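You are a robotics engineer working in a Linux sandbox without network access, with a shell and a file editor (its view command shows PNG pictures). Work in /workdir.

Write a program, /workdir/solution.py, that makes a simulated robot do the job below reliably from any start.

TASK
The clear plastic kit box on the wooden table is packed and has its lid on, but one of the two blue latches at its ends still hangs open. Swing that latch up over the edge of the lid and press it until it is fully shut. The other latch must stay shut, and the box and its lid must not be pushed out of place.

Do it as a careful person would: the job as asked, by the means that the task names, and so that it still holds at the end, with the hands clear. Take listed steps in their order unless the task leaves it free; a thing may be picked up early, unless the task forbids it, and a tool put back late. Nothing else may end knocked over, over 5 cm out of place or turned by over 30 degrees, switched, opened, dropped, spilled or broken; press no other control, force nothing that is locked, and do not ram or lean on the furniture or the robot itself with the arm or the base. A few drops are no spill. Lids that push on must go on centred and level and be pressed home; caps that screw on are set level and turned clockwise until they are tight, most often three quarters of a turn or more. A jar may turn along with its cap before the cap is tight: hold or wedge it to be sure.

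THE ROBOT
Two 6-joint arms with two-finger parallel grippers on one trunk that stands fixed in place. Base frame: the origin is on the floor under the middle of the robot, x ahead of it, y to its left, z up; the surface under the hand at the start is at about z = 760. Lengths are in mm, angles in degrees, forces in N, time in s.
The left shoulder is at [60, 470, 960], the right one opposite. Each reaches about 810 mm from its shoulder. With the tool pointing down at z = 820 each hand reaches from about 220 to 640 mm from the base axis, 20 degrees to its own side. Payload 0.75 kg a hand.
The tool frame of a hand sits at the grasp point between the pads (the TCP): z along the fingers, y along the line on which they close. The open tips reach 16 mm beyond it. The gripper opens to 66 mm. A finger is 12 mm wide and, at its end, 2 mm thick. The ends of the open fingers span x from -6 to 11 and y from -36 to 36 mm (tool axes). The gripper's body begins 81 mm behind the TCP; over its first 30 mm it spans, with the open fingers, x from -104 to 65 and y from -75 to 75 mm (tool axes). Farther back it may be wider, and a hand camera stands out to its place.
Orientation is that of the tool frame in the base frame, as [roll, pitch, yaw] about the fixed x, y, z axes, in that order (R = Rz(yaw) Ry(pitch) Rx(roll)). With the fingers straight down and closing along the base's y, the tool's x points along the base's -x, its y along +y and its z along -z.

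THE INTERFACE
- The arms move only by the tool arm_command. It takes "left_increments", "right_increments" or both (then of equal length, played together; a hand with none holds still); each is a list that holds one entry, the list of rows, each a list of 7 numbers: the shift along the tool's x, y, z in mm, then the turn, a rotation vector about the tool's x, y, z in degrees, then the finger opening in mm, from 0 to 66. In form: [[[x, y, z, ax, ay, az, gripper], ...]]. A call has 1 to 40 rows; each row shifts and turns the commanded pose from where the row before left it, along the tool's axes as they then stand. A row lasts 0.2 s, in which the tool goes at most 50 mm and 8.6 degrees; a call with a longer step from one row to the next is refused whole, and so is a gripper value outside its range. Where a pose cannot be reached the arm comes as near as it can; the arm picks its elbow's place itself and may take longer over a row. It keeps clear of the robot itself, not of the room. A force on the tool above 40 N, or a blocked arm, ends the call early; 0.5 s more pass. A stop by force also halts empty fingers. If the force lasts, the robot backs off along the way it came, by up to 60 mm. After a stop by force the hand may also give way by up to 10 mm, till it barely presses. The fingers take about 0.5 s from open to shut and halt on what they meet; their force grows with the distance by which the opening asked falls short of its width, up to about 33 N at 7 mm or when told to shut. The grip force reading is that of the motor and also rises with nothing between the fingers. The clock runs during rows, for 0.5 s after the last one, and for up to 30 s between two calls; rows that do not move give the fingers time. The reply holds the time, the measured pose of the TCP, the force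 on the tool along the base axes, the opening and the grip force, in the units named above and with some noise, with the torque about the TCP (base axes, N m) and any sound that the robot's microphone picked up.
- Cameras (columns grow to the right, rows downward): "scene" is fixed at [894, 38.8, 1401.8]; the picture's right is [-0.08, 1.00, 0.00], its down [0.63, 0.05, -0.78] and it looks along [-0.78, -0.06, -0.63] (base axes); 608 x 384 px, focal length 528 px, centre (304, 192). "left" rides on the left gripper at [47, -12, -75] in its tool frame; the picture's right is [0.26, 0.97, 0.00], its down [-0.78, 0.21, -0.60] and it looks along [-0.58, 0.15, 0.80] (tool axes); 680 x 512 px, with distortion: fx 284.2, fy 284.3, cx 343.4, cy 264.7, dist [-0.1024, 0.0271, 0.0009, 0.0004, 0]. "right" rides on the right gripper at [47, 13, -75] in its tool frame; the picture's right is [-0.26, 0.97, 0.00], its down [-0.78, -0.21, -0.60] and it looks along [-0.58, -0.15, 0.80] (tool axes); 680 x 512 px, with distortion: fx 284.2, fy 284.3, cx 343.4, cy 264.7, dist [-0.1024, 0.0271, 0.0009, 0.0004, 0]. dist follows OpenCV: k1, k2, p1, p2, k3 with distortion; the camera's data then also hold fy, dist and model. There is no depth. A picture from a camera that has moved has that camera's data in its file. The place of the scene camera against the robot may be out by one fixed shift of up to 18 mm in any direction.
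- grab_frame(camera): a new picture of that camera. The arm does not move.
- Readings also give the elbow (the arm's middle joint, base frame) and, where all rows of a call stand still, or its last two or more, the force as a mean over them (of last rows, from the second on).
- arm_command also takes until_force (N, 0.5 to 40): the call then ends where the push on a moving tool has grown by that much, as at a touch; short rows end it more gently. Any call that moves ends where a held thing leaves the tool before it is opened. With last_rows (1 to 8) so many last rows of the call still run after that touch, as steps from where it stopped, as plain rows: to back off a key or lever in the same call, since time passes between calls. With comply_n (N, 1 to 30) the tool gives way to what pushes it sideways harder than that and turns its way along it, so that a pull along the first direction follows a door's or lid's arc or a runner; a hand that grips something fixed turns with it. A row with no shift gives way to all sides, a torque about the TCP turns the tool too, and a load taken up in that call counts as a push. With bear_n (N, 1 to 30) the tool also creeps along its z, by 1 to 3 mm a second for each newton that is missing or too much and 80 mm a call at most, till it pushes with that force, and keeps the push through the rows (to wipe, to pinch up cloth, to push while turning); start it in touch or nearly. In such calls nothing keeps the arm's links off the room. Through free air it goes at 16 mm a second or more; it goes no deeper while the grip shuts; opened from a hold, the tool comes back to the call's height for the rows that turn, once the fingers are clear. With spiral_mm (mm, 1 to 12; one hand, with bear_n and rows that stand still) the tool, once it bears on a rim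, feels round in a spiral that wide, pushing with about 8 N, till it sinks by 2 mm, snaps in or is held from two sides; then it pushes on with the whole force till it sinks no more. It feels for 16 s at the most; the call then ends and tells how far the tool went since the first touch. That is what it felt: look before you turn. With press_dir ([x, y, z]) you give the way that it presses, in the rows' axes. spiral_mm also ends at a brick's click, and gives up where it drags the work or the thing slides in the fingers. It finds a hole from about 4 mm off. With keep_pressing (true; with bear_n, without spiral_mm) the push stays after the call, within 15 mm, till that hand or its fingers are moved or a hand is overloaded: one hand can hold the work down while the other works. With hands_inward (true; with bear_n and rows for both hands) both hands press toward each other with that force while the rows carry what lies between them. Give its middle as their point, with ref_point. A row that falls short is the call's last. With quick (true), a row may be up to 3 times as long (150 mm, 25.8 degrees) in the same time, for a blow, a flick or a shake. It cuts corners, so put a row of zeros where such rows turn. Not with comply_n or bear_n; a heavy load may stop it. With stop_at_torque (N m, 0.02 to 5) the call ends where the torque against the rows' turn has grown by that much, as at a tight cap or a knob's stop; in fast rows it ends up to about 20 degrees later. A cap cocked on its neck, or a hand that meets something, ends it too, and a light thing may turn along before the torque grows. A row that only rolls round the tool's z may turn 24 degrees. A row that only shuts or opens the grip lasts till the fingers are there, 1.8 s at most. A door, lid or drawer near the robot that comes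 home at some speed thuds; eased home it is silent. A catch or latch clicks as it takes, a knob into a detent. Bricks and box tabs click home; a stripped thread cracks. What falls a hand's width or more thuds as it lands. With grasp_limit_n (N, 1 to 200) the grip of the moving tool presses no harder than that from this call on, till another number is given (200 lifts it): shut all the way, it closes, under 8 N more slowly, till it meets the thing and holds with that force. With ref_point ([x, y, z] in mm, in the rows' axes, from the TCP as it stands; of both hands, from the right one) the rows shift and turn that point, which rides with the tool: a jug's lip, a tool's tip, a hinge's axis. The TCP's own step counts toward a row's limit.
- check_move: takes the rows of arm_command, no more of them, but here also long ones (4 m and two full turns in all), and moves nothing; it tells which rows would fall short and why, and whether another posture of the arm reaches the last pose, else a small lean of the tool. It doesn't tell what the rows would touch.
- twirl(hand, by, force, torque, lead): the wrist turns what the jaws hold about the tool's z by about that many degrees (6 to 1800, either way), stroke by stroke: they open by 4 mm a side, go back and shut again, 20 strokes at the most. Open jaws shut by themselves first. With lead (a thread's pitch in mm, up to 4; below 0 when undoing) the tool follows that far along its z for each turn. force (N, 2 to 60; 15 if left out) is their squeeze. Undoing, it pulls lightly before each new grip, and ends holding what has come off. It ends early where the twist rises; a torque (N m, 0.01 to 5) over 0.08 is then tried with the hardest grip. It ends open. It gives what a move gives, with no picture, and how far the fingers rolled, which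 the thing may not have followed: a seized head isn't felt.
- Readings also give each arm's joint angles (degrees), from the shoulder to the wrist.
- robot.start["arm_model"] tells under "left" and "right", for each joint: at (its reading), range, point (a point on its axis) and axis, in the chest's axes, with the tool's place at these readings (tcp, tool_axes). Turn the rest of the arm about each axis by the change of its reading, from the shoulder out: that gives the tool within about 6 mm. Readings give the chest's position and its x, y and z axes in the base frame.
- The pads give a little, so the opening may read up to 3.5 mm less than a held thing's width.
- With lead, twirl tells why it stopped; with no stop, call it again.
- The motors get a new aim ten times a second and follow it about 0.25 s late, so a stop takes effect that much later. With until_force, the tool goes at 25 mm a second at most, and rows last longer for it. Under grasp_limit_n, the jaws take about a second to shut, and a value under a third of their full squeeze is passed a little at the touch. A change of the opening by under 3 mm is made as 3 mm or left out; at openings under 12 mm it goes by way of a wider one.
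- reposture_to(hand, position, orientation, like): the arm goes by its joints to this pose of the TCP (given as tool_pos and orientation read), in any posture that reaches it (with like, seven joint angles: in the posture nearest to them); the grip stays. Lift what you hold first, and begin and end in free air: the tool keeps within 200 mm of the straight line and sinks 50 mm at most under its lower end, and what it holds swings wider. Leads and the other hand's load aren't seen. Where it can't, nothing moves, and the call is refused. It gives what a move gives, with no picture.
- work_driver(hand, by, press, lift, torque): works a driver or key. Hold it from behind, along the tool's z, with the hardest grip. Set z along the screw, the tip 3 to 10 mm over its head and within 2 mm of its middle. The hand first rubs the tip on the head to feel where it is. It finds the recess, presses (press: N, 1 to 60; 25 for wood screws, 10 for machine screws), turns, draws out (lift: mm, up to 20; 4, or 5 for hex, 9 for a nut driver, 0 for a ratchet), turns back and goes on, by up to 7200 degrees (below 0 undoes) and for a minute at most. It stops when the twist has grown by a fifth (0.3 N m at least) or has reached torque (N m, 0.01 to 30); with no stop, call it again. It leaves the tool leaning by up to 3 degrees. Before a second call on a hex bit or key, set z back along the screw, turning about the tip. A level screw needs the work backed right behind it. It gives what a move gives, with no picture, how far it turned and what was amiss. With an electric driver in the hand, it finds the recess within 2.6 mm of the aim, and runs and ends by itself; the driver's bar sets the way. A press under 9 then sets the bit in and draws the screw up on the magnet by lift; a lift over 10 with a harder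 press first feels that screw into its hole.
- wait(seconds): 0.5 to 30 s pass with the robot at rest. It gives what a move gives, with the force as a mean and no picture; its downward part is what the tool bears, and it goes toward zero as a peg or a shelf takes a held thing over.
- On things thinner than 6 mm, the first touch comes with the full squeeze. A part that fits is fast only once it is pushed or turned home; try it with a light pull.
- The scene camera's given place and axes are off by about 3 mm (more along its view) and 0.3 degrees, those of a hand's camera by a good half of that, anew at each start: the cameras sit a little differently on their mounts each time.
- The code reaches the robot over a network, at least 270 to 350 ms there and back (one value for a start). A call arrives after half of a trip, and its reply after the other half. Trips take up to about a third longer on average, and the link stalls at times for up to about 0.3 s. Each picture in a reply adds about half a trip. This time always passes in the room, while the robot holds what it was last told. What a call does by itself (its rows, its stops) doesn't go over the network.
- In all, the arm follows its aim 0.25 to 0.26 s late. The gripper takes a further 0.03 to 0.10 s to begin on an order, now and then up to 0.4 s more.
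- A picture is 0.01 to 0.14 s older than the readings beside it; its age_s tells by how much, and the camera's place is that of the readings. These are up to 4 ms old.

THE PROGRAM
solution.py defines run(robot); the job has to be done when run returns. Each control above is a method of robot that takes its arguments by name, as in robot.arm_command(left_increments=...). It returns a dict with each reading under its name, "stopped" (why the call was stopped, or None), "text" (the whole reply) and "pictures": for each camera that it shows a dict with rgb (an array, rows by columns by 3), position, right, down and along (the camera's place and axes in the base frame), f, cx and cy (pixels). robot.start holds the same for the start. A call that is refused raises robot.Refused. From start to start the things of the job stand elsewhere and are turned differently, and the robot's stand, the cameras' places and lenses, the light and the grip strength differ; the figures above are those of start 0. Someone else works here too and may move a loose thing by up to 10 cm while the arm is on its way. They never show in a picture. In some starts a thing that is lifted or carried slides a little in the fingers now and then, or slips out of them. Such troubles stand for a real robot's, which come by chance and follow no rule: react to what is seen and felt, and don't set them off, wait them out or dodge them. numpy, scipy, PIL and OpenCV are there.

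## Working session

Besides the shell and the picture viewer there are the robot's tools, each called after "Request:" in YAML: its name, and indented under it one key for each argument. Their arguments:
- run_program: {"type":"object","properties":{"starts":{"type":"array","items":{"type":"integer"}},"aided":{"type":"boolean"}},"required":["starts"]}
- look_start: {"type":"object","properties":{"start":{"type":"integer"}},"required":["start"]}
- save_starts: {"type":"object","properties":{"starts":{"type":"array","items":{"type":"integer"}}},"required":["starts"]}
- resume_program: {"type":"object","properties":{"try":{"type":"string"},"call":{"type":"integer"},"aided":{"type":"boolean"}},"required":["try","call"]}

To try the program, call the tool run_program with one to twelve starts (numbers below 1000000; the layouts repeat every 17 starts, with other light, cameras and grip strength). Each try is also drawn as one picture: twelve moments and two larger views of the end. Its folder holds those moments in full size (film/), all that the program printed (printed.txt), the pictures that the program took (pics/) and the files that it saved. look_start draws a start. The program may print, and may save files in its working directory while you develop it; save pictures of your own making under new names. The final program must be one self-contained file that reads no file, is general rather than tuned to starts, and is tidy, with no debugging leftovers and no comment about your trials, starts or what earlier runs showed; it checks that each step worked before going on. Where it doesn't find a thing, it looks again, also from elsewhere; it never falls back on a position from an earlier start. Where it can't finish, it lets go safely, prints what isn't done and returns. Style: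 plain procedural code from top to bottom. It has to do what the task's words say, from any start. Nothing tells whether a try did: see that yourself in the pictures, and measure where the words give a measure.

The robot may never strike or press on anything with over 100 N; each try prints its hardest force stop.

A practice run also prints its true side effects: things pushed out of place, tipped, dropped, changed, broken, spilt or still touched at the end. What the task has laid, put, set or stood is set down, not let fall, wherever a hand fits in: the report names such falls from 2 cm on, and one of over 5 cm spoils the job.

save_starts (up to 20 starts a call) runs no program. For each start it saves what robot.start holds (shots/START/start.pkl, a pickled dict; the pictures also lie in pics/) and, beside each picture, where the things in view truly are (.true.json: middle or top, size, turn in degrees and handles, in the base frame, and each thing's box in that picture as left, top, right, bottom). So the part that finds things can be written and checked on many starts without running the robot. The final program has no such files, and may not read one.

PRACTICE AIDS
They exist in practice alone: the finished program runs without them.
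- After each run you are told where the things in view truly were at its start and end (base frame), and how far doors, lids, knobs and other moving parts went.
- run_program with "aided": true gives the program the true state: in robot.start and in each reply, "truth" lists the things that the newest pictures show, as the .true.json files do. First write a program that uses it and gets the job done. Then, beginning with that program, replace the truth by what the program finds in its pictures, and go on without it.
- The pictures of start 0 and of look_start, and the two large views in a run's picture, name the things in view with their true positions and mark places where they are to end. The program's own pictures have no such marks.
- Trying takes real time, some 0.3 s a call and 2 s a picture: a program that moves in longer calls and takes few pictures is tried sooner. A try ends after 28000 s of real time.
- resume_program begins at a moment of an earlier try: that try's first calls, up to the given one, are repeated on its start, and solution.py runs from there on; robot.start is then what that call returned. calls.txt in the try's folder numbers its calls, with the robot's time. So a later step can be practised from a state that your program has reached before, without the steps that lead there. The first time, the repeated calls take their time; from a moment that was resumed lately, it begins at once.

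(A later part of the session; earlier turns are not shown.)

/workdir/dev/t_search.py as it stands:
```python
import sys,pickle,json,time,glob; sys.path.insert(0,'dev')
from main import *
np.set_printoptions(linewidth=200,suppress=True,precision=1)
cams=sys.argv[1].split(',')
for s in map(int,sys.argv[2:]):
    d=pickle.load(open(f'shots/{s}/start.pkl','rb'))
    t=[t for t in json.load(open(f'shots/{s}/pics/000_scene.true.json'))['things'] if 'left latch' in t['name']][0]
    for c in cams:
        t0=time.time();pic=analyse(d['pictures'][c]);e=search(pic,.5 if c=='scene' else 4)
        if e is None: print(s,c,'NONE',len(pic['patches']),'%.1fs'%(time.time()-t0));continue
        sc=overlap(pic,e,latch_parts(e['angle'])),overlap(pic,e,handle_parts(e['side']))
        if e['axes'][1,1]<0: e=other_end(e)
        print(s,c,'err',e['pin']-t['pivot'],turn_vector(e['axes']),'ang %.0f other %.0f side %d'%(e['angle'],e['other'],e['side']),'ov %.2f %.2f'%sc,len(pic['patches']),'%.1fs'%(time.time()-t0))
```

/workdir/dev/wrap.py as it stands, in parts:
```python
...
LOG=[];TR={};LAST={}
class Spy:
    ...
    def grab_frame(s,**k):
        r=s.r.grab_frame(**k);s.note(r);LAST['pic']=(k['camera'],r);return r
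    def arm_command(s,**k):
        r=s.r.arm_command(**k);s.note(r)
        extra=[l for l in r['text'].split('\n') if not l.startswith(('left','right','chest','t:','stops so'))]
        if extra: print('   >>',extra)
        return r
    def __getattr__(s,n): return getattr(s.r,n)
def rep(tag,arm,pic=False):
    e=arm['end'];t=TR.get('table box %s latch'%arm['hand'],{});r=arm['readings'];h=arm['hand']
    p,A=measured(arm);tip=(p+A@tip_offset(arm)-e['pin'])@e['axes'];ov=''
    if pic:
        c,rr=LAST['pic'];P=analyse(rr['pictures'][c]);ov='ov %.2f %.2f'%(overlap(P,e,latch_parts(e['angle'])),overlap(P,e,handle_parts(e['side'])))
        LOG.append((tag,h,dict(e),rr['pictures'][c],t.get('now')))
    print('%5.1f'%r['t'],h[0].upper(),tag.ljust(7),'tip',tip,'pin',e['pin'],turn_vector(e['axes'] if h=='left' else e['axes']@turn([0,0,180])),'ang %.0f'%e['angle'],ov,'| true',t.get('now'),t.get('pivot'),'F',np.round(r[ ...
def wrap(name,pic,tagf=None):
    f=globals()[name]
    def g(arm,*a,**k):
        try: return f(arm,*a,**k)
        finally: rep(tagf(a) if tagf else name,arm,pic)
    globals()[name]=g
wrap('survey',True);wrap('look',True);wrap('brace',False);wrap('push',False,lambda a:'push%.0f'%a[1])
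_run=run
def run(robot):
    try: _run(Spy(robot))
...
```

```bash
cd /workdir && cp dev/main.py dev/main_v1.py && cat > dev/main.py <<'EOF'
"""Shut the open latch of the kit box.

The blue latches and carry handle are found by laying a model of them on the pictures. One hand
braces the box at its shut end; a fingertip of the other swings the latch up and presses it home.
Units are mm, degrees and N.
"""
from itertools import permutations, product

import cv2
import numpy as np
from scipy.ndimage import map_coordinates
from scipy.optimize import least_squares
from scipy.spatial.transform import Rotation

# An "end" of the box is a frame with its origin in the middle of that end's latch pin, x along
# the pin, y outward and z up. It also holds the angle of its latch (0 is shut) and the side
# toward which the carry handle lies.
PIN_TO_PIN = 332.0
PIN_HEIGHT = 898.0
HANGING = 150.0
AT_CATCH = 25.0
SHUT = 12.0

# Places of the lower fingertip in that frame (out, up), and tilts of the hand (downward is positive).
HOVER = (70.0, 95.0)
CLEAR = 80.0
NEAR = 45.0
SWING = np.array([(-5, -40), (-5, -33), (-2, -29), (2, -27), (6, -24), (10, -20), (13, -15), (15, -8),
                  (16, 0), (17, 8), (17, 19)], float)
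HALF_WAY = -15.0
PRESS_LEVEL = 21.0
BRACE_LEVEL = -45.0
HOVER_TILT = 45.0
WORK_TILT = -12.0
BRACE_TILT = 15.0
MOST_FORCE = 30

# The six moving joints: by how much a command has to lead each of them (falling, rising) before
# it follows, and their stiffness in N m per degree.
JOINTS = [0, 1, 3, 4, 5, 6]
SLACK = np.array([[-0.27, -1.8, -0.48, -0.2, -0.07, -0.68], [0.07, 0.45, 0.48, 0.2, 0.37, -0.12]])
STIFFNESS = np.array([2.8, 3.0, 2.8, 1.5, 1.5, 1.5])

# The outline of an open finger's end as the hand's camera sees it, in the tool frame.
OPEN = 66.0
FINGER_OUTLINE = np.array([(-3.5, 33, 2), (-1, 33, 16), (9, 33, 16), (10, 43.3, 4)])

LOOKOUTS = [(300.0, 140.0, 1100.0), (380.0, 320.0, 1100.0), (260.0, 230.0, 1130.0)]
ATTEMPTS = 5


class Trouble(Exception):
    """A step did not work out."""


# ---------------------------------------------------------------- the model
def turn(vector):
    return Rotation.from_rotvec(vector, degrees=True).as_matrix()


def turn_vector(matrix):
    return Rotation.from_matrix(matrix).as_rotvec(degrees=True)


def facing(outward):
    """The level axes of an end that faces this way."""
    return turn([0, 0, np.degrees(np.arctan2(-outward[0], outward[1]))])


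def block(xs, ys, zs):
    return np.array(list(product(xs, ys, zs)), float)


def latch_parts(angle):
    """Pin, plate, hook and thumb tab of a latch, each as the corners of a convex body."""
    ring = np.radians(np.arange(0, 360, 30))
    pin = np.array([[x, 2.9 * np.cos(a), 2.9 * np.sin(a)] for x in (-42, 42) for a in ring])
    parts = [pin, block((-37.7, 37.7), (5.1, 7.1), (-1.8, 29.8)), block((-33.4, 33.4), (-9.4, 7.1), (26.9, 30.1)),
             block((-21, 21), (5.1, 14.3), (24.8, 29.6))]
    swing = turn([-angle, 0, 0])
    return [part @ swing.T for part in parts]


def handle_parts(side):
    """The bar and the two arms of the carry handle."""
    parts = [block((-31.2, -16.4), (-54.3, 54.3), (26.5, 31.7)), block((-31.2, 23.3), (-54.3, -41.7), (26.5, 31.7)),
             block((-31.2, 23.3), (41.7, 54.3), (26.5, 31.7))]
    return [part * [side, 1, 1] - [0, PIN_TO_PIN / 2, 0] for part in parts]


def blue_parts(end, with_handle):
    return latch_parts(end["angle"]) + (handle_parts(end["side"]) if with_handle else [])


def other_end(end):
    return dict(pin=end["pin"] - PIN_TO_PIN * end["axes"][:, 1], axes=end["axes"] @ turn([0, 0, 180]),
                angle=0.0, side=-end["side"])


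def nudged(end, change):
    """The end after a shift, a turn and a swing of its latch."""
    return dict(end, pin=end["pin"] + end["axes"] @ change[:3], axes=end["axes"] @ turn(change[3:6]),
                angle=end["angle"] + change[6])


# ---------------------------------------------------------------- pictures
def lens(pic):
    matrix = np.array([[pic["f"], 0, pic["cx"]], [0, pic.get("fy", pic["f"]), pic["cy"]], [0, 0, 1.0]])
    return matrix, np.array(pic.get("dist", np.zeros(5)), float)


def project(pic, points):
    """Pixels of points that are given in the camera's axes."""
    return cv2.projectPoints(points, np.zeros(3), np.zeros(3), *lens(pic))[0][:, 0]


def analyse(pic):
    """Add to a picture its blueness, the area that the dark robot hides, and the outlines of its blue patches."""
    smooth = cv2.GaussianBlur(pic["rgb"].astype(np.float32), (0, 0), 0.8)
    cool = 0.3 * smooth[..., 1] + 0.7 * smooth[..., 2]
    blue = (cool - smooth[..., 0]) / (cool + smooth[..., 0] + 20)
    dark = ((smooth.max(2) < 90) & (blue < 0.12)).astype(np.uint8)
    _, labels, stats, _ = cv2.connectedComponentsWithStats(cv2.morphologyEx(dark, cv2.MORPH_OPEN, np.ones((7, 7))))
    hidden = ((labels > 0) & (stats[labels, cv2.CC_STAT_AREA] > 4000)).astype(np.uint8)
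    hidden = cv2.dilate(hidden, np.ones((9, 9))) > 0
    hidden[:3] = hidden[-3:] = hidden[:, :3] = hidden[:, -3:] = True

    fine = cv2.resize(blue, None, fx=3, fy=3, interpolation=cv2.INTER_LINEAR)
    contours = cv2.findContours((fine > 0.2).astype(np.uint8), cv2.RETR_EXTERNAL, cv2.CHAIN_APPROX_NONE)[0]
    patches = []
    for contour in sorted(contours, key=cv2.contourArea, reverse=True):
        if len(contour) > 60:
            points = contour[::4]
            patches.append(dict(outline=cv2.undistortPoints((points + 0.5) / 3 - 0.5, *lens(pic))[:, 0],
                                cut=hidden[points[:, 0, 1] // 3, points[:, 0, 0] // 3]))
    edge = np.concatenate([patch["outline"][~patch["cut"]] for patch in patches] + [np.zeros((0, 2))])
    axes = Rotation.from_matrix(np.c_[pic["right"], pic["down"], pic["along"]]).as_matrix()
    return dict(pic, blue=blue, shade=np.log(smooth.mean(2) + 10), hidden=hidden, patches=patches, edge=edge,
                axes=axes, position=np.array(pic["position"], float))


def take_picture(robot, camera):
    return analyse(robot.grab_frame(camera=camera)["pictures"][camera])


def mount_error(pic, pose):
    """How far a hand's camera sits from its given place (tool axes), told by the open fingers; None if unsure."""
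    shifts = block(*[np.arange(-7, 7.1, 0.5)] * 3)
    to_camera = pose[1].T @ pic["axes"]
    contrast = []
    for side in (-1, 1):
        corners = FINGER_OUTLINE * [1, side, 1]
        for first, last in zip(corners, corners[1:]):
            points = np.linspace(first, last, 10)[1:-1] @ to_camera + (pose[0] - pic["position"]) @ pic["axes"]
            pixels = project(pic, points)
            slopes = np.array([project(pic, points - axis) - pixels for axis in to_camera])
            along = (pixels[-1] - pixels[0]) / np.linalg.norm(pixels[-1] - pixels[0])
            places = pixels + np.tensordot(shifts, slopes, 1)
            outer, inner = (map_coordinates(pic["shade"], (places + way * side * along[::-1] * [1, -1]).T[::-1], order=1)
                            for way in (1, -1))
            contrast.append(np.tanh((outer - inner) / 0.5).mean(0))
    contrast = np.mean(contrast, 0)
    return shifts[contrast.argmax()] if contrast.max() > 0.5 else None


# ---------------------------------------------------------------- laying the model on a picture
def flatten(pic, end, points):
    """Where points of the model fall on the plane one unit in front of the camera."""
    seen = (points @ end["axes"].T + end["pin"] - pic["position"]) @ pic["axes"]
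    return seen[:, :2] / np.maximum(seen[:, 2:], 5.0)


def hull(flat):
    return flat[cv2.convexHull((flat * 1000).astype(np.float32), returnPoints=False)[:, 0]]


def outside(pic, end, points, part):
    """How many pixels the picture points lie outside a part of the model (below 0: inside)."""
    corners = hull(flatten(pic, end, part))
    sides = np.roll(corners, -1, 0) - corners
    normals = np.c_[sides[:, 1], -sides[:, 0]] / (np.linalg.norm(sides, axis=1)[:, None] + 1e-12)
    return (points @ normals.T - (corners * normals).sum(1)).max(1) * pic["f"]


def misfit(pic, end, points, with_handle):
    """How many pixels outline points lie off the model's outline; blur draws the blue in by a little."""
    return np.min([outside(pic, end, points, part) for part in blue_parts(end, with_handle)], 0) + 0.6


def support(pic, end, with_handle):
    """About how many of the picture's outline points lie on the model's outline."""
    return np.exp(-0.5 * misfit(pic, end, pic["edge"], with_handle) ** 2).sum()


def overlap(pic, end, parts):
    """How well those parts cover the blue in the picture, from 0 to 1."""
    mask = np.zeros(pic["blue"].shape, np.uint8)
    for part in parts:
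        corners = hull(flatten(pic, end, part))
        if np.abs(corners).max() < 2.5:
            rim = np.linspace(corners, np.roll(corners, -1, 0), 4, endpoint=False, axis=1).reshape(-1, 2)
            cv2.fillPoly(mask, [np.round(8 * project(pic, np.c_[rim, np.ones(len(rim))])).astype(np.int32)], 1, shift=3)
    near = (cv2.dilate(mask, np.ones((11, 11))) > 0) & ~pic["hidden"]
    mask, blue = (mask > 0) & near, (pic["blue"] > 0.18) & near
    return (mask & blue).sum() / max((mask | blue).sum(), 60)


def trusted_edge(pic, end):
    """Outline points, less those at the pin's brackets and at a face that mirrors the table."""
    points = pic["edge"]
    for xs in ((38.5, 44), (-44, -38.5)):
        points = points[outside(pic, end, points, block(xs, (-4, 4), (-4, 4))) > 0]
    swing = turn([-end["angle"], 0, 0])
    face = block((-38, 38), (-9.4, 14.3), (30.1,)) @ swing.T
    view = (pic["position"] - end["pin"]) @ end["axes"] - face.mean(0)
    if end["angle"] > 90 and view @ swing[:, 2] > -0.05 * np.linalg.norm(view):
        points = points[outside(pic, end, points, face) > 2.5]
    return points


def rough_fit(pic, end, patches, spread):
    """Match the extents of a patch to the latch, and of a second one to the handle; gives a cost and the end.

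    spread tells how unsure the guess is in shift, turn and swing.
    """
    ring = np.radians(np.arange(0, 360, 30))
    ways = np.array([np.cos(ring), np.sin(ring)]) * pic["f"]
    seen = np.array([(patch["outline"] @ ways).max(0) for patch in patches])
    cut = np.array([patch["cut"][(patch["outline"] @ ways).argmax(0)] for patch in patches])

    def errors(change):
        moved = nudged(end, change)
        bodies = [latch_parts(moved["angle"]), handle_parts(end["side"])][:len(patches)]
        excess = np.array([(flatten(pic, moved, np.concatenate(parts)) @ ways).max(0) for parts in bodies]) - seen
        return np.r_[np.where(cut & (excess > 0), excess / 30, excess / 3).ravel(), change / spread]

    result = least_squares(errors, np.zeros(7), loss="soft_l1", x_scale=spread, max_nfev=25, ftol=1e-3)
    return result.cost, nudged(end, result.x)


def fine_fit(pic, end, mm, degrees, with_handle):
    """Draw the model's outline onto the blue outline, heeding ever nearer points only."""
    spread = np.array([mm] * 3 + [degrees] * 3 + [15.0])
    change = np.zeros(7)
    for reach in (15, 8, 4):
        points = trusted_edge(pic, nudged(end, change))
        points = points[np.abs(misfit(pic, nudged(end, change), points, with_handle)) < reach]
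        if len(points) < 20:
            break
        for _ in range(6):
            errors = misfit(pic, nudged(end, change), points, with_handle)
            slopes = np.array([misfit(pic, nudged(end, change + step), points, with_handle) - errors
                               for step in 0.05 * np.eye(7)]).T / 0.05
            weights = 0.1 / ((reach / 5) ** 2 + errors ** 2)
            step = -np.linalg.solve(slopes.T @ (weights[:, None] * slopes) + np.diag(spread ** -2),
                                    slopes.T @ (weights * errors) + change / spread ** 2)
            change += step
            if np.abs(step).max() < 0.05:
                break
    return nudged(end, change)


def at_lid_level(pic, patch):
    """Where the line of sight through a patch meets the level of the lid."""
    ray = pic["axes"] @ np.r_[patch["outline"].mean(0), 1]
    return pic["position"] + ray * (PIN_HEIGHT + 15 - pic["position"][2]) / min(ray[2], -0.01)


def search(pic, degrees, outward=None):
    """Find an end of the box by trying each pair of blue patches as its latch and the handle.

    degrees tells how far the camera may be tilted from its reading; outward picks one of the two ends.
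    """
    guesses = []
    for latch, handle in permutations(pic["patches"][:7], 2):
        pin, middle = at_lid_level(pic, latch), at_lid_level(pic, handle)
        way = pin - middle
        if not 80 < np.linalg.norm(way) < 400 or np.linalg.norm(middle[:2]) > 1100:
            continue
        if outward is not None and way @ outward < 0.5 * np.linalg.norm(way):
            continue
        for side, angle in product((1, -1), (0.0, AT_CATCH, 70.0, 110.0, HANGING)):
            end = dict(pin=pin - [0, 0, 15], axes=facing(way), angle=angle, side=side)
            guesses.append(rough_fit(pic, end, [latch, handle], [200, 200, 20, degrees, degrees, 30, 5]))
    found = []
    for _, end in sorted(guesses, key=lambda guess: guess[0])[:6]:
        end = fine_fit(pic, end, 15, degrees, True)
        shares = overlap(pic, end, latch_parts(end["angle"])), overlap(pic, end, handle_parts(end["side"]))
        upright = abs(end["pin"][2] - PIN_HEIGHT) < 70 and end["axes"][2, 2] > 0.96
        if upright and min(shares) > 0.4 and sum(shares) > 1.15 and -15 < end["angle"] < HANGING + 25:
            found.append(end)
    return max(found, key=lambda end: support(pic, end, True), default=None)


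def refit(pic, end, mm, angles):
    """Find the latch within about so many mm of a known end, and near one of these angles."""
    found = []
    for angle in angles:
        guess = dict(end, angle=angle)
        rough = [rough_fit(pic, guess, [patch], [mm] * 3 + [0.1] * 4) for patch in pic["patches"][:3]]
        for guess in [guess] + [guess for _, guess in sorted(rough, key=lambda guess: guess[0])[:1]]:
            guess = fine_fit(pic, guess, mm, 1.5, False)
            near = np.linalg.norm(guess["pin"] - end["pin"]) < 3 * mm
            if near and overlap(pic, guess, latch_parts(guess["angle"])) > 0.6:
                found.append(guess)
    return max(found, key=lambda guess: support(pic, guess, False), default=None)


# ---------------------------------------------------------------- moving
def new_arm(robot, hand, readings):
    """The state of an arm. skew turns its tool's axes as read into the true ones; end is in its own readings."""
    arm = dict(robot=robot, hand=hand, sign=1 if hand == "left" else -1, readings=readings, grip=OPEN,
               slack=SLACK.copy(), rising=np.ones(6, int), skew=np.eye(3), mount=np.zeros(3), end=None,
               tilt=HOVER_TILT)
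    arm["command"] = arm["goal"] = measured(arm)
    return arm


def measured(arm):
    """The tool's pose as it was last read."""
    axes = Rotation.from_euler("xyz", arm["readings"][arm["hand"] + "_orientation"], degrees=True).as_matrix()
    return np.array(arm["readings"][arm["hand"] + "_tool_pos"], float), axes


def kinematics(arm, joints):
    """Tool position, tool axes and Jacobian (per degree) at the given joint angles."""
    chain = arm["robot"].start["arm_model"][arm["hand"]]
    rotation, shift, hinges = np.eye(3), np.array(arm["readings"]["chest position"], float), []
    for angle, i in zip(joints, JOINTS):
        axis, point = np.array(chain["axis"][i]), np.array(chain["point"][i])
        hinges.append((rotation @ axis, rotation @ point + shift))
        swing = turn(axis / np.linalg.norm(axis) * (angle - chain["at"][i]))
        shift = shift + rotation @ (point - swing @ point)
        rotation = rotation @ swing
    position = rotation @ chain["tcp"] + shift
    jacobian = np.array([np.r_[np.radians(np.cross(axis, position - point)), axis] for axis, point in hinges]).T
    return position, rotation @ Rotation.from_matrix(np.transpose(chain["tool_axes"])).as_matrix(), jacobian


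def joints_for(arm, pose, joints=None):
    """Joint angles for a tool pose, near the given ones or else near the present ones."""
    if joints is None:
        joints = np.array(arm["readings"][arm["hand"] + "_joint angles"])[JOINTS]
    for _ in range(8):
        position, axes, jacobian = kinematics(arm, joints)
        error = np.r_[pose[0] - position, turn_vector(pose[1] @ axes.T)]
        joints = joints + np.linalg.solve(jacobian.T @ jacobian + 1e-3 * np.eye(6), jacobian.T @ error)
    return joints


def joints_behind(arm, pose):
    """By how much each joint falls short of a pose."""
    return joints_for(arm, pose) - joints_for(arm, measured(arm))


def led(arm, pose, joints, lead):
    """The pose that lies ahead of the given one by so many degrees in each joint."""
    offset = kinematics(arm, joints)[2] @ lead
    return pose[0] + offset[:3], turn(offset[3:]) @ pose[1]


def between(start, stop, mm, degrees):
    """Poses on the straight way from start to stop, in steps no longer than mm and degrees."""
    shift, twist = stop[0] - start[0], turn_vector(start[1].T @ stop[1])
    count = int(max(1, np.ceil(np.linalg.norm(shift) / mm), np.ceil(np.linalg.norm(twist) / degrees)))
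    return [(start[0] + shift * k / count, start[1] @ turn(twist * k / count)) for k in range(1, count + 1)]


def send(arm, poses):
    """Command these poses one after the other and rest at the last; gives the text of the replies."""
    rows, command, text = [], arm["command"], ""
    for pose in poses + poses[-1:]:
        for position, axes in between(command, pose, 45, 8):
            shift, twist = command[1].T @ (position - command[0]), turn_vector(command[1].T @ axes)
            rows.append([*shift.tolist(), *twist.tolist(), arm["grip"]])
            command = position, axes
    for first in range(0, len(rows), 40):
        reply = arm["robot"].arm_command(**{arm["hand"] + "_increments": [rows[first:first + 40]]})
        arm["readings"].update(reply)
        text += reply["text"]
        if reply["stopped"] or "short" in reply["text"]:
            arm["command"] = arm["goal"] = measured(arm)
            raise Trouble("the %s arm did not get there: %s" % (arm["hand"], reply["stopped"] or "out of reach"))
    arm["command"] = command
    return text


def follow(arm, waypoints, mm):
    """Go on from the last goal through tool poses, leading each joint by as much as friction holds it back."""
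    joints, commands = joints_for(arm, arm["goal"]), []
    for waypoint in waypoints:
        for pose in between(arm["goal"], waypoint, mm, 6):
            before, joints = joints, joints_for(arm, pose, joints)
            arm["rising"] = np.where(np.abs(joints - before) > 0.02, joints > before, arm["rising"]).astype(int)
            commands.append(led(arm, pose, joints, arm["slack"][arm["rising"], range(6)]))
        arm["goal"] = waypoint
    send(arm, commands)


def go(arm, pose, mm=25.0, within=10.0):
    """Move to a pose through free air, and correct the joints' slack by the error that is left."""
    for _ in range(5):
        arm["goal"] = measured(arm)
        follow(arm, [pose], mm)
        if mm <= 5:
            arm["slack"][arm["rising"], range(6)] += np.clip(0.7 * joints_behind(arm, pose), -0.4, 0.4)
        miss = np.linalg.norm(pose[0] - measured(arm)[0])
        if miss < within:
            return
        mm = min(mm, 5.0)
    if miss > within + 3:
        raise Trouble("the %s hand stays %.0f mm off its goal" % (arm["hand"], miss))


def learn_slack(arm):
    """Rock all joints a little each way, to learn by how much a command has to lead them here."""
    pose = measured(arm)
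    joints = joints_for(arm, pose)
    for rising in (0, 1):
        send(arm, between(arm["command"], led(arm, pose, joints, arm["slack"][rising] + 2 * rising - 1), 5, 1))
        arm["slack"][rising] = joints_behind(arm, arm["command"])
    arm["rising"] = np.ones(6, int)


def tip_offset(arm):
    """The middle of the lower finger's end, on its pad's side, in the tool frame."""
    return np.array([4.0, arm["sign"] * arm["grip"] / 2, 16.0])


def tool_pose(arm, out, up, across=0.0):
    """The tool pose that faces the box's end, fingers one over the other, with the lower tip at that place.

    across counts toward the hand's camera.
    """
    end, tilt = arm["end"], np.radians(arm["tilt"])
    x, z = np.array([-arm["sign"], 0, 0]), np.array([0, -np.cos(tilt), -np.sin(tilt)])
    axes = end["axes"] @ np.c_[x, np.cross(z, x), z]
    return end["pin"] + end["axes"] @ (across * x + [0, out, up]) - axes @ tip_offset(arm), arm["skew"].T @ axes


def tip_place(arm):
    """How far out from the pin, and how far over it, the lower fingertip is."""
    position, axes = measured(arm)
    return ((position + arm["skew"] @ axes @ tip_offset(arm) - arm["end"]["pin"]) @ arm["end"]["axes"])[1:]


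def push(arm, pose, force, advancing=False):
    """Let the fingertip push toward the box with about that force when the tool is at the pose."""
    joints = joints_for(arm, pose)
    jacobian = kinematics(arm, joints)[2]
    inward = -arm["end"]["axes"][:, 1]
    torque = np.degrees(jacobian[:3].T @ inward) + jacobian[3:].T @ np.cross(pose[1] @ tip_offset(arm), inward)
    lead = arm["slack"].mean(0)
    if advancing:
        rising = joints_for(arm, (pose[0] + inward, pose[1]), joints) > joints
        lead = 0.3 * lead + 0.7 * arm["slack"][rising.astype(int), range(6)]
    return send(arm, [led(arm, pose, joints, lead + force * torque / 1000 / STIFFNESS)])


# ---------------------------------------------------------------- looking with a hand
def hand_picture(arm, calibrate=False):
    """A picture of the hand's camera, with the camera put where it truly is against the fingers."""
    pic, (position, axes) = take_picture(arm["robot"], arm["hand"]), measured(arm)
    mount = mount_error(pic, (position, axes)) if calibrate else None
    if mount is not None:
        arm["mount"] = mount
    return dict(pic, axes=arm["skew"] @ pic["axes"],
                position=position + arm["skew"] @ (pic["position"] + axes @ arm["mount"] - position))


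def adopt(arm, end):
    """Take over an end as the hand saw it. The box stands level, so any tilt of it is truly the hand's."""
    level, position = facing(end["axes"][:, 1]), measured(arm)[0]
    twist = level @ end["axes"].T
    arm["skew"] = twist @ arm["skew"]
    arm["end"] = dict(end, pin=position + twist @ (end["pin"] - position), axes=level)


def look(arm, mm, angles):
    """Look where the hand's latch is now and at which angle; it is expected within the given range of angles."""
    end = refit(hand_picture(arm), arm["end"], mm, np.arange(angles[0], angles[1] + 1, 15))
    if end is None:
        raise Trouble("the latch is not where the %s hand expects it" % arm["hand"])
    adopt(arm, end)
    return end["angle"]


# ---------------------------------------------------------------- the steps
def find_box(robot, arms):
    """Search with all cameras, from further lookouts if need be, and give each hand the end on its side."""
    for lookout in [None] + LOOKOUTS:
        if lookout:
            for arm in arms[::-1]:
                arm["end"], arm["grip"] = None, OPEN
                go(arm, (np.multiply(lookout, [1, arm["sign"], 1]), turn([0, 180, 0])), within=20)
        for camera, degrees in (("scene", 0.5), ("right", 4), ("left", 4)):
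            end = search(take_picture(robot, camera), degrees)
            if end:
                end.update(pin=np.r_[end["pin"][:2], PIN_HEIGHT], axes=facing(end["axes"][:, 1]))
                for arm in arms:
                    arm["end"] = end if arm["sign"] * end["axes"][1, 1] > 0 else other_end(end)
                arms.sort(key=lambda arm: -abs(arm["end"]["pin"][1]))
                return
    raise Trouble("the box is not to be seen")


def survey(arm):
    """From above its end of the box, find that end and its latch's angle as this hand sees them."""
    arm["tilt"], arm["grip"] = HOVER_TILT, OPEN
    for across in (15, 60, -25):
        go(arm, tool_pose(arm, *HOVER, across), within=15)
        end = search(hand_picture(arm, calibrate=True), 4, arm["end"]["axes"][:, 1])
        if end:
            adopt(arm, end)
            return
    raise Trouble("the %s hand does not see its end of the box" % arm["hand"])


def come_down(arm, tilt, up):
    """Bring the hand down beside the box, still well clear of it, and look at the latch from there."""
    arm["tilt"] = tilt
    go(arm, tool_pose(arm, CLEAR + 10, 55))
    go(arm, tool_pose(arm, CLEAR, up))
    angle = arm["end"]["angle"]
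    look(arm, 15, (max(angle - 30, 0), min(angle + 45, HANGING + 10)))
    learn_slack(arm)


def brace(arm):
    """Set the shut fingers against the box's wall, under the shut latch."""
    come_down(arm, BRACE_TILT, -5)
    arm["grip"] = 0.0
    go(arm, tool_pose(arm, NEAR, BRACE_LEVEL), 15, within=4)
    go(arm, tool_pose(arm, -2, BRACE_LEVEL), 5, within=2)
    for out in range(-6, -36, -2):
        follow(arm, [tool_pose(arm, out, BRACE_LEVEL)], 2)
        if tip_place(arm)[0] - out > 3:
            return
    raise Trouble("the bracing hand did not meet the box's wall")


def swing_up(arm):
    """Put the lower fingertip under the latch and lift it round until it lies against its catch."""
    come_down(arm, WORK_TILT, -20)
    angle = arm["end"]["angle"]
    level = SWING[0, 1] if angle > 110 else min(latch_parts(angle)[3][:, 2].min() - 8, 8)
    go(arm, tool_pose(arm, NEAR, level), 5, within=2)
    angle = look(arm, 5, (angle - 15, angle + 15))
    entry = np.interp(level, SWING[:, 1], SWING[:, 0])
    go(arm, tool_pose(arm, entry, level), 5, within=2)
    look(arm, 3, (angle - 15, angle + 15))
    go(arm, tool_pose(arm, entry, level + 5), 2, within=1.5)
    way = SWING[SWING[:, 1] > level + 5]
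    if way[0, 1] < HALF_WAY:
        follow(arm, [tool_pose(arm, out, up) for out, up in way if up <= HALF_WAY], 2)
        if look(arm, 3, (75, HANGING)) > 125:
            raise Trouble("the latch did not come along with the finger")
    follow(arm, [tool_pose(arm, out, up) for out, up in way if up > HALF_WAY], 2)
    if look(arm, 3, (AT_CATCH - 15, AT_CATCH + 45)) > AT_CATCH + 20:
        raise Trouble("the latch did not come up to the lid")


def press_home(worker, bracer):
    """Press under the latch's tab with growing force, against the other hand, until the latch clicks."""
    rest, start = measured(bracer), tip_place(worker)[0]
    for force in range(4, MOST_FORCE + 1, 2):
        heard = push(bracer, rest, max(force - 4, 3))
        if "click" not in heard:
            heard = push(worker, tool_pose(worker, tip_place(worker)[0], PRESS_LEVEL), force, advancing=True)
        if "click" in heard or start - tip_place(worker)[0] > 16:
            break
    for share in (0.5, 0):
        push(worker, measured(worker), share * force)
        push(bracer, rest, share * max(force - 4, 3))


def withdraw(arm):
    """Take a hand that is beside the box straight out from it, and then up."""
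    if arm["end"] is None or tip_place(arm)[1] > HOVER[1] - 30:
        return
    out, up = tip_place(arm)
    go(arm, tool_pose(arm, max(out, HOVER[0]), up - 3), 10)
    go(arm, tool_pose(arm, max(out, HOVER[0]), HOVER[1]), within=20)


def run(robot):
    readings = dict(robot.start)
    arms = [new_arm(robot, hand, readings) for hand in ("left", "right")]
    lost = True
    for attempt in range(ATTEMPTS + 1):
        try:
            if lost:
                find_box(robot, arms)
            for arm in arms:
                survey(arm)
            bracer, worker = sorted(arms, key=lambda arm: arm["end"]["angle"])
            if worker["end"]["angle"] < SHUT:
                print("Done: both latches are shut and the hands are clear.")
                return
            if attempt == ATTEMPTS:
                break
            brace(bracer)
            swing_up(worker)
            press_home(worker, bracer)
            lost = False
        except (Trouble, robot.Refused) as trouble:
            print("Trouble:", trouble)
            lost = True
        for arm in arms[::-1]:
            try:
                withdraw(arm)
            except (Trouble, robot.Refused) as trouble:
                print("Trouble:", trouble)
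    print("Not done: the latch was not seen to be shut.")
EOF
python3 - <<'EOF'
s=open('dev/wrap.py').read()
a=s.index('def rep(');b=s.index('def wrap(')
s=s[:a]+'''def rep(tag,arm,pic=False):
    e=arm['end'];t=TR.get('table box %s latch'%arm['hand'],{});r=arm['readings'];h=arm['hand']
    p,A=measured(arm);tip=(p+arm['skew']@A@tip_offset(arm)-e['pin'])@e['axes'];ov=''
    if pic:
        c,rr=LAST['pic'];P=dict(rr['pictures'][c]);Q=analyse(P);S=arm['skew']
        ax=S@Q['axes'];P.update(right=ax[:,0],down=ax[:,1],along=ax[:,2],position=p+S@(Q['position']+A@arm['mount']-p));Q=analyse(P)
        ov='ov %.2f %.2f n%3.0f'%(overlap(Q,e,latch_parts(e['angle'])),overlap(Q,e,handle_parts(e['side'])),support(Q,e,tag=='survey'))
        LOG.append((tag,h,dict(e),P,t.get('now')))
    print('%5.1f'%r['t'],h[0].upper(),tag.ljust(7),'tip',tip,'pin',e['pin'],turn_vector(arm['skew'])[:2],'yaw %.1f'%turn_vector(e['axes'] if h=='left' else e['axes']@turn([0,0,180]))[2],'ang %.0f'%e['angle'],ov,'| true',t.get('now'),t.get('pivot'),'F',np.round(r[h+'_contact_force']),arm['mount'] if tag=='survey' else '')
'''+s[b:]
s=s.replace("_run=run\n","""_ls=learn_slack
def learn_slack(arm):
    _ls(arm);print('      slack',np.round(arm['slack'],2).tolist())
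_run=run
""")
open('dev/wrap.py','w').write(s)
EOF
cat dev/main.py dev/wrap.py > solution.py; python3 dev/t_search.py scene $(seq 0 36) | awk '{print}' | cut -c1-120 2>&1 | head -3; sed -i "s/'ang %.0f other %.0f side %d'%(e\['angle'\],e\['other'\],e\['side'\])/'ang %.0f side %d'%(e['angle'],e['side'])/" dev/t_search.py; python3 dev/t_search.py scene $(seq 0 36)
cat > /tmp/t.py <<'EOF'
import sys,pickle,time; sys.path.insert(0,'dev')
from main import *
for s in (0,3,4,9,12):
  d=pickle.load(open(f'shots/{s}/start.pkl','rb'))
  for h in('left','right'):
    t=time.time();print(s,h,mount_error(analyse(d['pictures'][h]),(np.array(d[h+'_tool_pos']),Rotation.from_euler('xyz',d[h+'_orientation'],degrees=True).as_matrix())),'%.1f'%(time.time()-t))
EOF
python3 /tmp/t.py
```

```text
0 scene err [15.6  1.4 -1.7] [ 0.1 -0.1  0.3] ang 151 side 1 ov 0.78 0.89 2 0.7s
1 scene err [-7.6 -0.1 -6.4] [ 0.  -0.  -0.1] ang 149 side 1 ov 0.92 0.89 3 1.2s
2 scene err [-13.2   3.9  -6.3] [-0.1 -0.   0.1] ang 153 side 1 ov 0.90 0.86 3 1.2s
3 scene err [-6.4  6.5 -0.3] [ 0.1 -0.1  0.1] ang 148 side 1 ov 0.94 0.88 3 1.1s
4 scene err [ 2.7 -9.3 -5.4] [-0.3 -0.1  0.5] ang 144 side 1 ov 0.90 0.71 3 1.2s
5 scene err [-0.  -8.7 -2.9] [-0.3 -0.3  0.3] ang 150 side 1 ov 0.80 0.82 2 0.6s
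6 scene err [-9.  13.9 -0.7] [ 0.  -0.1  0.1] ang 152 side 1 ov 0.81 0.88 3 1.3s
7 scene err [ -0.1 -10.2  -2.9] [-0.1 -0.  -0. ] ang 150 side 1 ov 0.93 0.86 3 1.3s
8 scene err [ 6.3 -1.6 -2.6] [-0.  -0.  -0.3] ang 151 side 1 ov 0.92 0.93 3 1.2s
9 scene err [-2.  -3.  -5.3] [-0.  -0.1  0.2] ang 159 side 1 ov 0.93 0.79 4 1.3s
10 scene err [-4.1  0.   1.4] [ 0.1 -0.  -0.1] ang 149 side 1 ov 0.95 0.88 3 1.3s
11 scene NONE 3 1.4s
12 scene err [ 6.6 -4.4 -3.6] [-0.2 -0.   0.5] ang 0 side 1 ov 0.62 0.90 3 1.4s
13 scene err [-7.3  1.7  8. ] [ 0.2  0.  -0.3] ang 158 side 1 ov 0.82 0.88 3 1.3s
14 scene err [14.3 -5.2 -4.6] [-0.1 -0.1  0.2] ang 149 side 1 ov 0.93 0.87 3 1.3s
15 scene err [ 8.1 11.8 -0.5] [ 0.  -0.   0.2] ang 155 side 1 ov 0.87 0.88 3 1.3s
16 scene err [ 2.8 -5.2 -2.3] [-0.7 -0.   1.3] ang 0 side 1 ov 0.47 0.85 3 1.3s
17 scene err [ 9.  -5.6 -1.2] [-0.   0.1 -0.1] ang 150 side 1 ov 0.94 0.96 5 1.5s
18 scene err [-12.3   7.5  -3.1] [-0.  -0.1 -0.1] ang 0 side 1 ov 0.60 0.91 3 1.3s
19 scene err [-0.5 10.  -5.3] [-0.1 -0.2 -0.3] ang 148 side 1 ov 0.75 0.88 3 1.4s
20 scene err [-3.2 12.3  0.5] [-0.1 -0.1  0.3] ang 151 side 1 ov 0.80 0.86 3 1.3s
21 scene err [-2.2  9.5 -2.4] [-0.5  0.   0.5] ang 0 side 1 ov 0.59 0.87 3 1.3s
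22 scene err [-8.  -4.9 -2.7] [-0.1 -0.   0.2] ang 149 side 1 ov 0.93 0.83 3 1.3s
23 scene err [12.  -1.4  0.9] [-0. -0. -0.] ang 151 side 1 ov 0.92 0.91 3 1.2s
24 scene err [ -6.5 -13.9  -6.9] [-0.2 -0.3  0.2] ang 145 side 1 ov 0.70 0.78 2 0.6s
25 scene err [  1.  -13.   -2.1] [-0.1 -0.   0.2] ang 150 side 1 ov 0.91 0.87 3 1.2s
26 scene err [ 1.7 10.  -7.5] [ 0.1 -0.   0.2] ang 148 side 1 ov 0.95 0.94 3 1.0s
27 scene err [11.8  6.9 -2.5] [0.  0.1 0.4] ang 152 side 1 ov 0.90 0.91 3 1.2s
28 scene err [-2.6 -3.   9. ] [0.2 0.  0.1] ang 155 side 1 ov 0.84 0.90 3 1.2s
29 scene NONE 5 1.5s
30 scene err [-6.5 -3.8 -7.2] [-0.3 -0.2  0.5] ang 144 side 1 ov 0.90 0.75 3 1.2s
31 scene err [ -8.8 -20.8 -14.3] [ 0.   0.  -1.2] ang 80 side 1 ov 0.63 0.76 2 0.6s
32 scene err [ 5.6 -8.6  4.3] [ 0.1 -0.   0.4] ang 155 side 1 ov 0.86 0.88 2 0.6s
33 scene err [10.1  6.9  1.1] [ 0.  -0.   0.1] ang 158 side 1 ov 0.94 0.85 4 1.5s
34 scene err [-6.2 -2.  -0.3] [-0.1 -0.  -0.1] ang 150 side 1 ov 0.94 0.87 3 1.3s
35 scene err [-3.8 -5.1  2.4] [0.1 0.  0.4] ang 157 side 1 ov 0.88 0.92 3 1.3s
36 scene err [ 3.8 -5.4 -0.5] [-0.3  0.   0.8] ang 0 side 1 ov 0.46 0.91 3 1.4s
0 left [-2.   0.5  3.5] 0.1
0 right [-4. -1.  2.] 0.1
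3 left [ 2.  0. -2.] 0.1
3 right [0.  1.5 1.5] 0.1
4 left [ 2.  -2.   1.5] 0.2
4 right [ 0.  -0.5 -1. ] 0.1
9 left [ 2.   1.  -0.5] 0.1
9 right [ 1.5 -1.5  0.5] 0.1
12 left [ 0.5 -0.5  1. ] 0.1
12 right [-3.  -1.5  0.5] 0.1Traceback (most recent call last):
  File "/workdir/dev/t_search.py", line 13, in <module>
    print(s,c,'err',e['pin']-t['pivot'],turn_vector(e['axes']),'ang %.0f other %.0f side %d'%(e['angle'],e['other'],e['side']),'ov %.2f %.2f'%sc,len(pic['patches']),'%.1fs'%(time.time()-t0))
                                                                                                         ~^^^^^^^^^
KeyError: 'other'
```

```bash
cd /workdir && python3 - <<'EOF'
s=open('dev/main.py').read()
old=s[s.index('        for side, angle in product((1, -1), (0.0, AT_CATCH'):s.index('        shares = overlap(pic, end, latch_parts')]
new='''        for side in (1, -1):
            ends = [dict(pin=pin - [0, 0, 15], axes=facing(way), angle=angle, side=side)
                    for angle in (0.0, AT_CATCH, 70.0, 110.0, HANGING)]
            pairings.append([rough_fit(pic, end, [latch, handle], [200, 200, 20, degrees, degrees, 30, 5])
                             for end in ends])
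    pairings.sort(key=lambda guesses: min(cost for cost, _ in guesses))
    found = []
    for _, end in sum(pairings[:3], []):
        end = fine_fit(pic, end, 15, degrees, True)
'''
s=s.replace(old,new).replace('''    guesses = []
    for latch, handle in permutations''','''    pairings = []
    for latch, handle in permutations''')
open('dev/main.py','w').write(s)
EOF
cat dev/main.py dev/wrap.py > solution.py; python3 dev/t_search.py scene $(seq 0 36)
```

```text
0 scene err [15.6  1.4 -1.7] [ 0.1 -0.1  0.3] ang 151 side 1 ov 0.78 0.89 2 1.3s
1 scene err [-7.6 -0.1 -6.4] [ 0.  -0.  -0.1] ang 149 side 1 ov 0.92 0.89 3 1.9s
2 scene err [-13.2   3.9  -6.3] [-0.1 -0.   0.1] ang 153 side 1 ov 0.90 0.86 3 1.9s
3 scene err [-6.4  6.5 -0.3] [ 0.1 -0.1  0.1] ang 148 side 1 ov 0.94 0.88 3 1.8s
4 scene err [ 2.7 -9.3 -5.4] [-0.3 -0.1  0.5] ang 144 side 1 ov 0.90 0.71 3 1.9s
5 scene err [-0.  -8.7 -2.9] [-0.3 -0.3  0.3] ang 150 side 1 ov 0.80 0.82 2 1.2s
6 scene err [-9.  13.9 -0.7] [ 0.  -0.1  0.1] ang 152 side 1 ov 0.81 0.88 3 1.8s
7 scene err [ -0.1 -10.2  -2.9] [-0.1 -0.  -0. ] ang 150 side 1 ov 0.93 0.86 3 1.8s
8 scene err [ 6.3 -1.6 -2.6] [-0.  -0.  -0.3] ang 151 side 1 ov 0.92 0.93 3 1.8s
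9 scene err [-2.  -3.  -5.3] [-0.  -0.1  0.2] ang 159 side 1 ov 0.93 0.79 4 1.8s
10 scene err [-4.1  0.   1.4] [ 0.1 -0.  -0.1] ang 149 side 1 ov 0.95 0.88 3 1.8s
11 scene err [-3.9  7.6 -5.7] [-0.1 -0.2  0.4] ang 148 side 1 ov 0.66 0.86 3 1.8s
12 scene err [ 8.3 -4.  -1.4] [ 0.2 -0.   0. ] ang 154 side 1 ov 0.49 0.91 3 1.8s
13 scene err [-7.3  1.7  8. ] [ 0.2  0.  -0.3] ang 158 side 1 ov 0.82 0.88 3 1.9s
14 scene err [14.3 -5.2 -4.6] [-0.1 -0.1  0.2] ang 149 side 1 ov 0.93 0.87 3 1.9s
15 scene err [ 8.1 11.8 -0.5] [ 0.  -0.   0.2] ang 155 side 1 ov 0.87 0.88 3 1.9s
16 scene err [ 7.  -4.1  0.5] [-0.1 -0.1  0. ] ang 149 side 1 ov 0.73 0.84 3 2.0s
17 scene err [ 9.  -5.6 -1.2] [-0.   0.1 -0.1] ang 150 side 1 ov 0.94 0.96 5 2.2s
18 scene err [-12.3   7.5  -3.1] [-0.  -0.1 -0.1] ang 0 side 1 ov 0.60 0.91 3 1.9s
19 scene err [-0.5 10.  -5.3] [-0.1 -0.2 -0.3] ang 148 side 1 ov 0.75 0.88 3 2.0s
20 scene err [-3.2 12.3  0.5] [-0.1 -0.1  0.3] ang 151 side 1 ov 0.80 0.86 3 1.9s
21 scene err [-2.8  8.9 -3.8] [-0.  -0.   0.2] ang 149 side 1 ov 0.68 0.88 3 1.9s
22 scene err [-8.  -4.9 -2.7] [-0.1 -0.   0.2] ang 149 side 1 ov 0.93 0.83 3 1.9s
23 scene err [12.  -1.4  0.9] [-0. -0. -0.] ang 151 side 1 ov 0.92 0.91 3 1.8s
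24 scene err [ -6.5 -13.9  -6.9] [-0.2 -0.3  0.2] ang 145 side 1 ov 0.70 0.78 2 1.3s
25 scene err [  1.  -13.   -2.1] [-0.1 -0.   0.2] ang 150 side 1 ov 0.91 0.87 3 1.8s
26 scene err [ 1.7 10.  -7.5] [ 0.1 -0.   0.2] ang 148 side 1 ov 0.95 0.94 3 1.7s
27 scene err [11.8  6.9 -2.5] [0.  0.1 0.4] ang 152 side 1 ov 0.90 0.91 3 2.0s
28 scene err [-2.6 -3.   9. ] [0.2 0.  0.1] ang 155 side 1 ov 0.84 0.90 3 1.9s
29 scene NONE 5 1.9s
30 scene err [-6.5 -3.8 -7.2] [-0.3 -0.2  0.5] ang 144 side 1 ov 0.90 0.75 3 1.8s
31 scene err [ -8.8 -20.8 -14.3] [ 0.   0.  -1.2] ang 80 side 1 ov 0.63 0.76 2 1.2s
32 scene err [ 5.6 -8.6  4.3] [ 0.1 -0.   0.4] ang 155 side 1 ov 0.86 0.88 2 1.2s
33 scene err [10.1  6.9  1.1] [ 0.  -0.   0.1] ang 158 side 1 ov 0.94 0.85 4 2.1s
34 scene err [-6.2 -2.  -0.3] [-0.1 -0.  -0.1] ang 150 side 1 ov 0.94 0.87 3 1.8s
35 scene err [-3.8 -5.1  2.4] [0.1 0.  0.4] ang 157 side 1 ov 0.88 0.92 3 1.9s
36 scene err [ 6.  -4.9  1.9] [0.2 0.  0.2] ang 152 side 1 ov 0.60 0.90 3 1.9s
```

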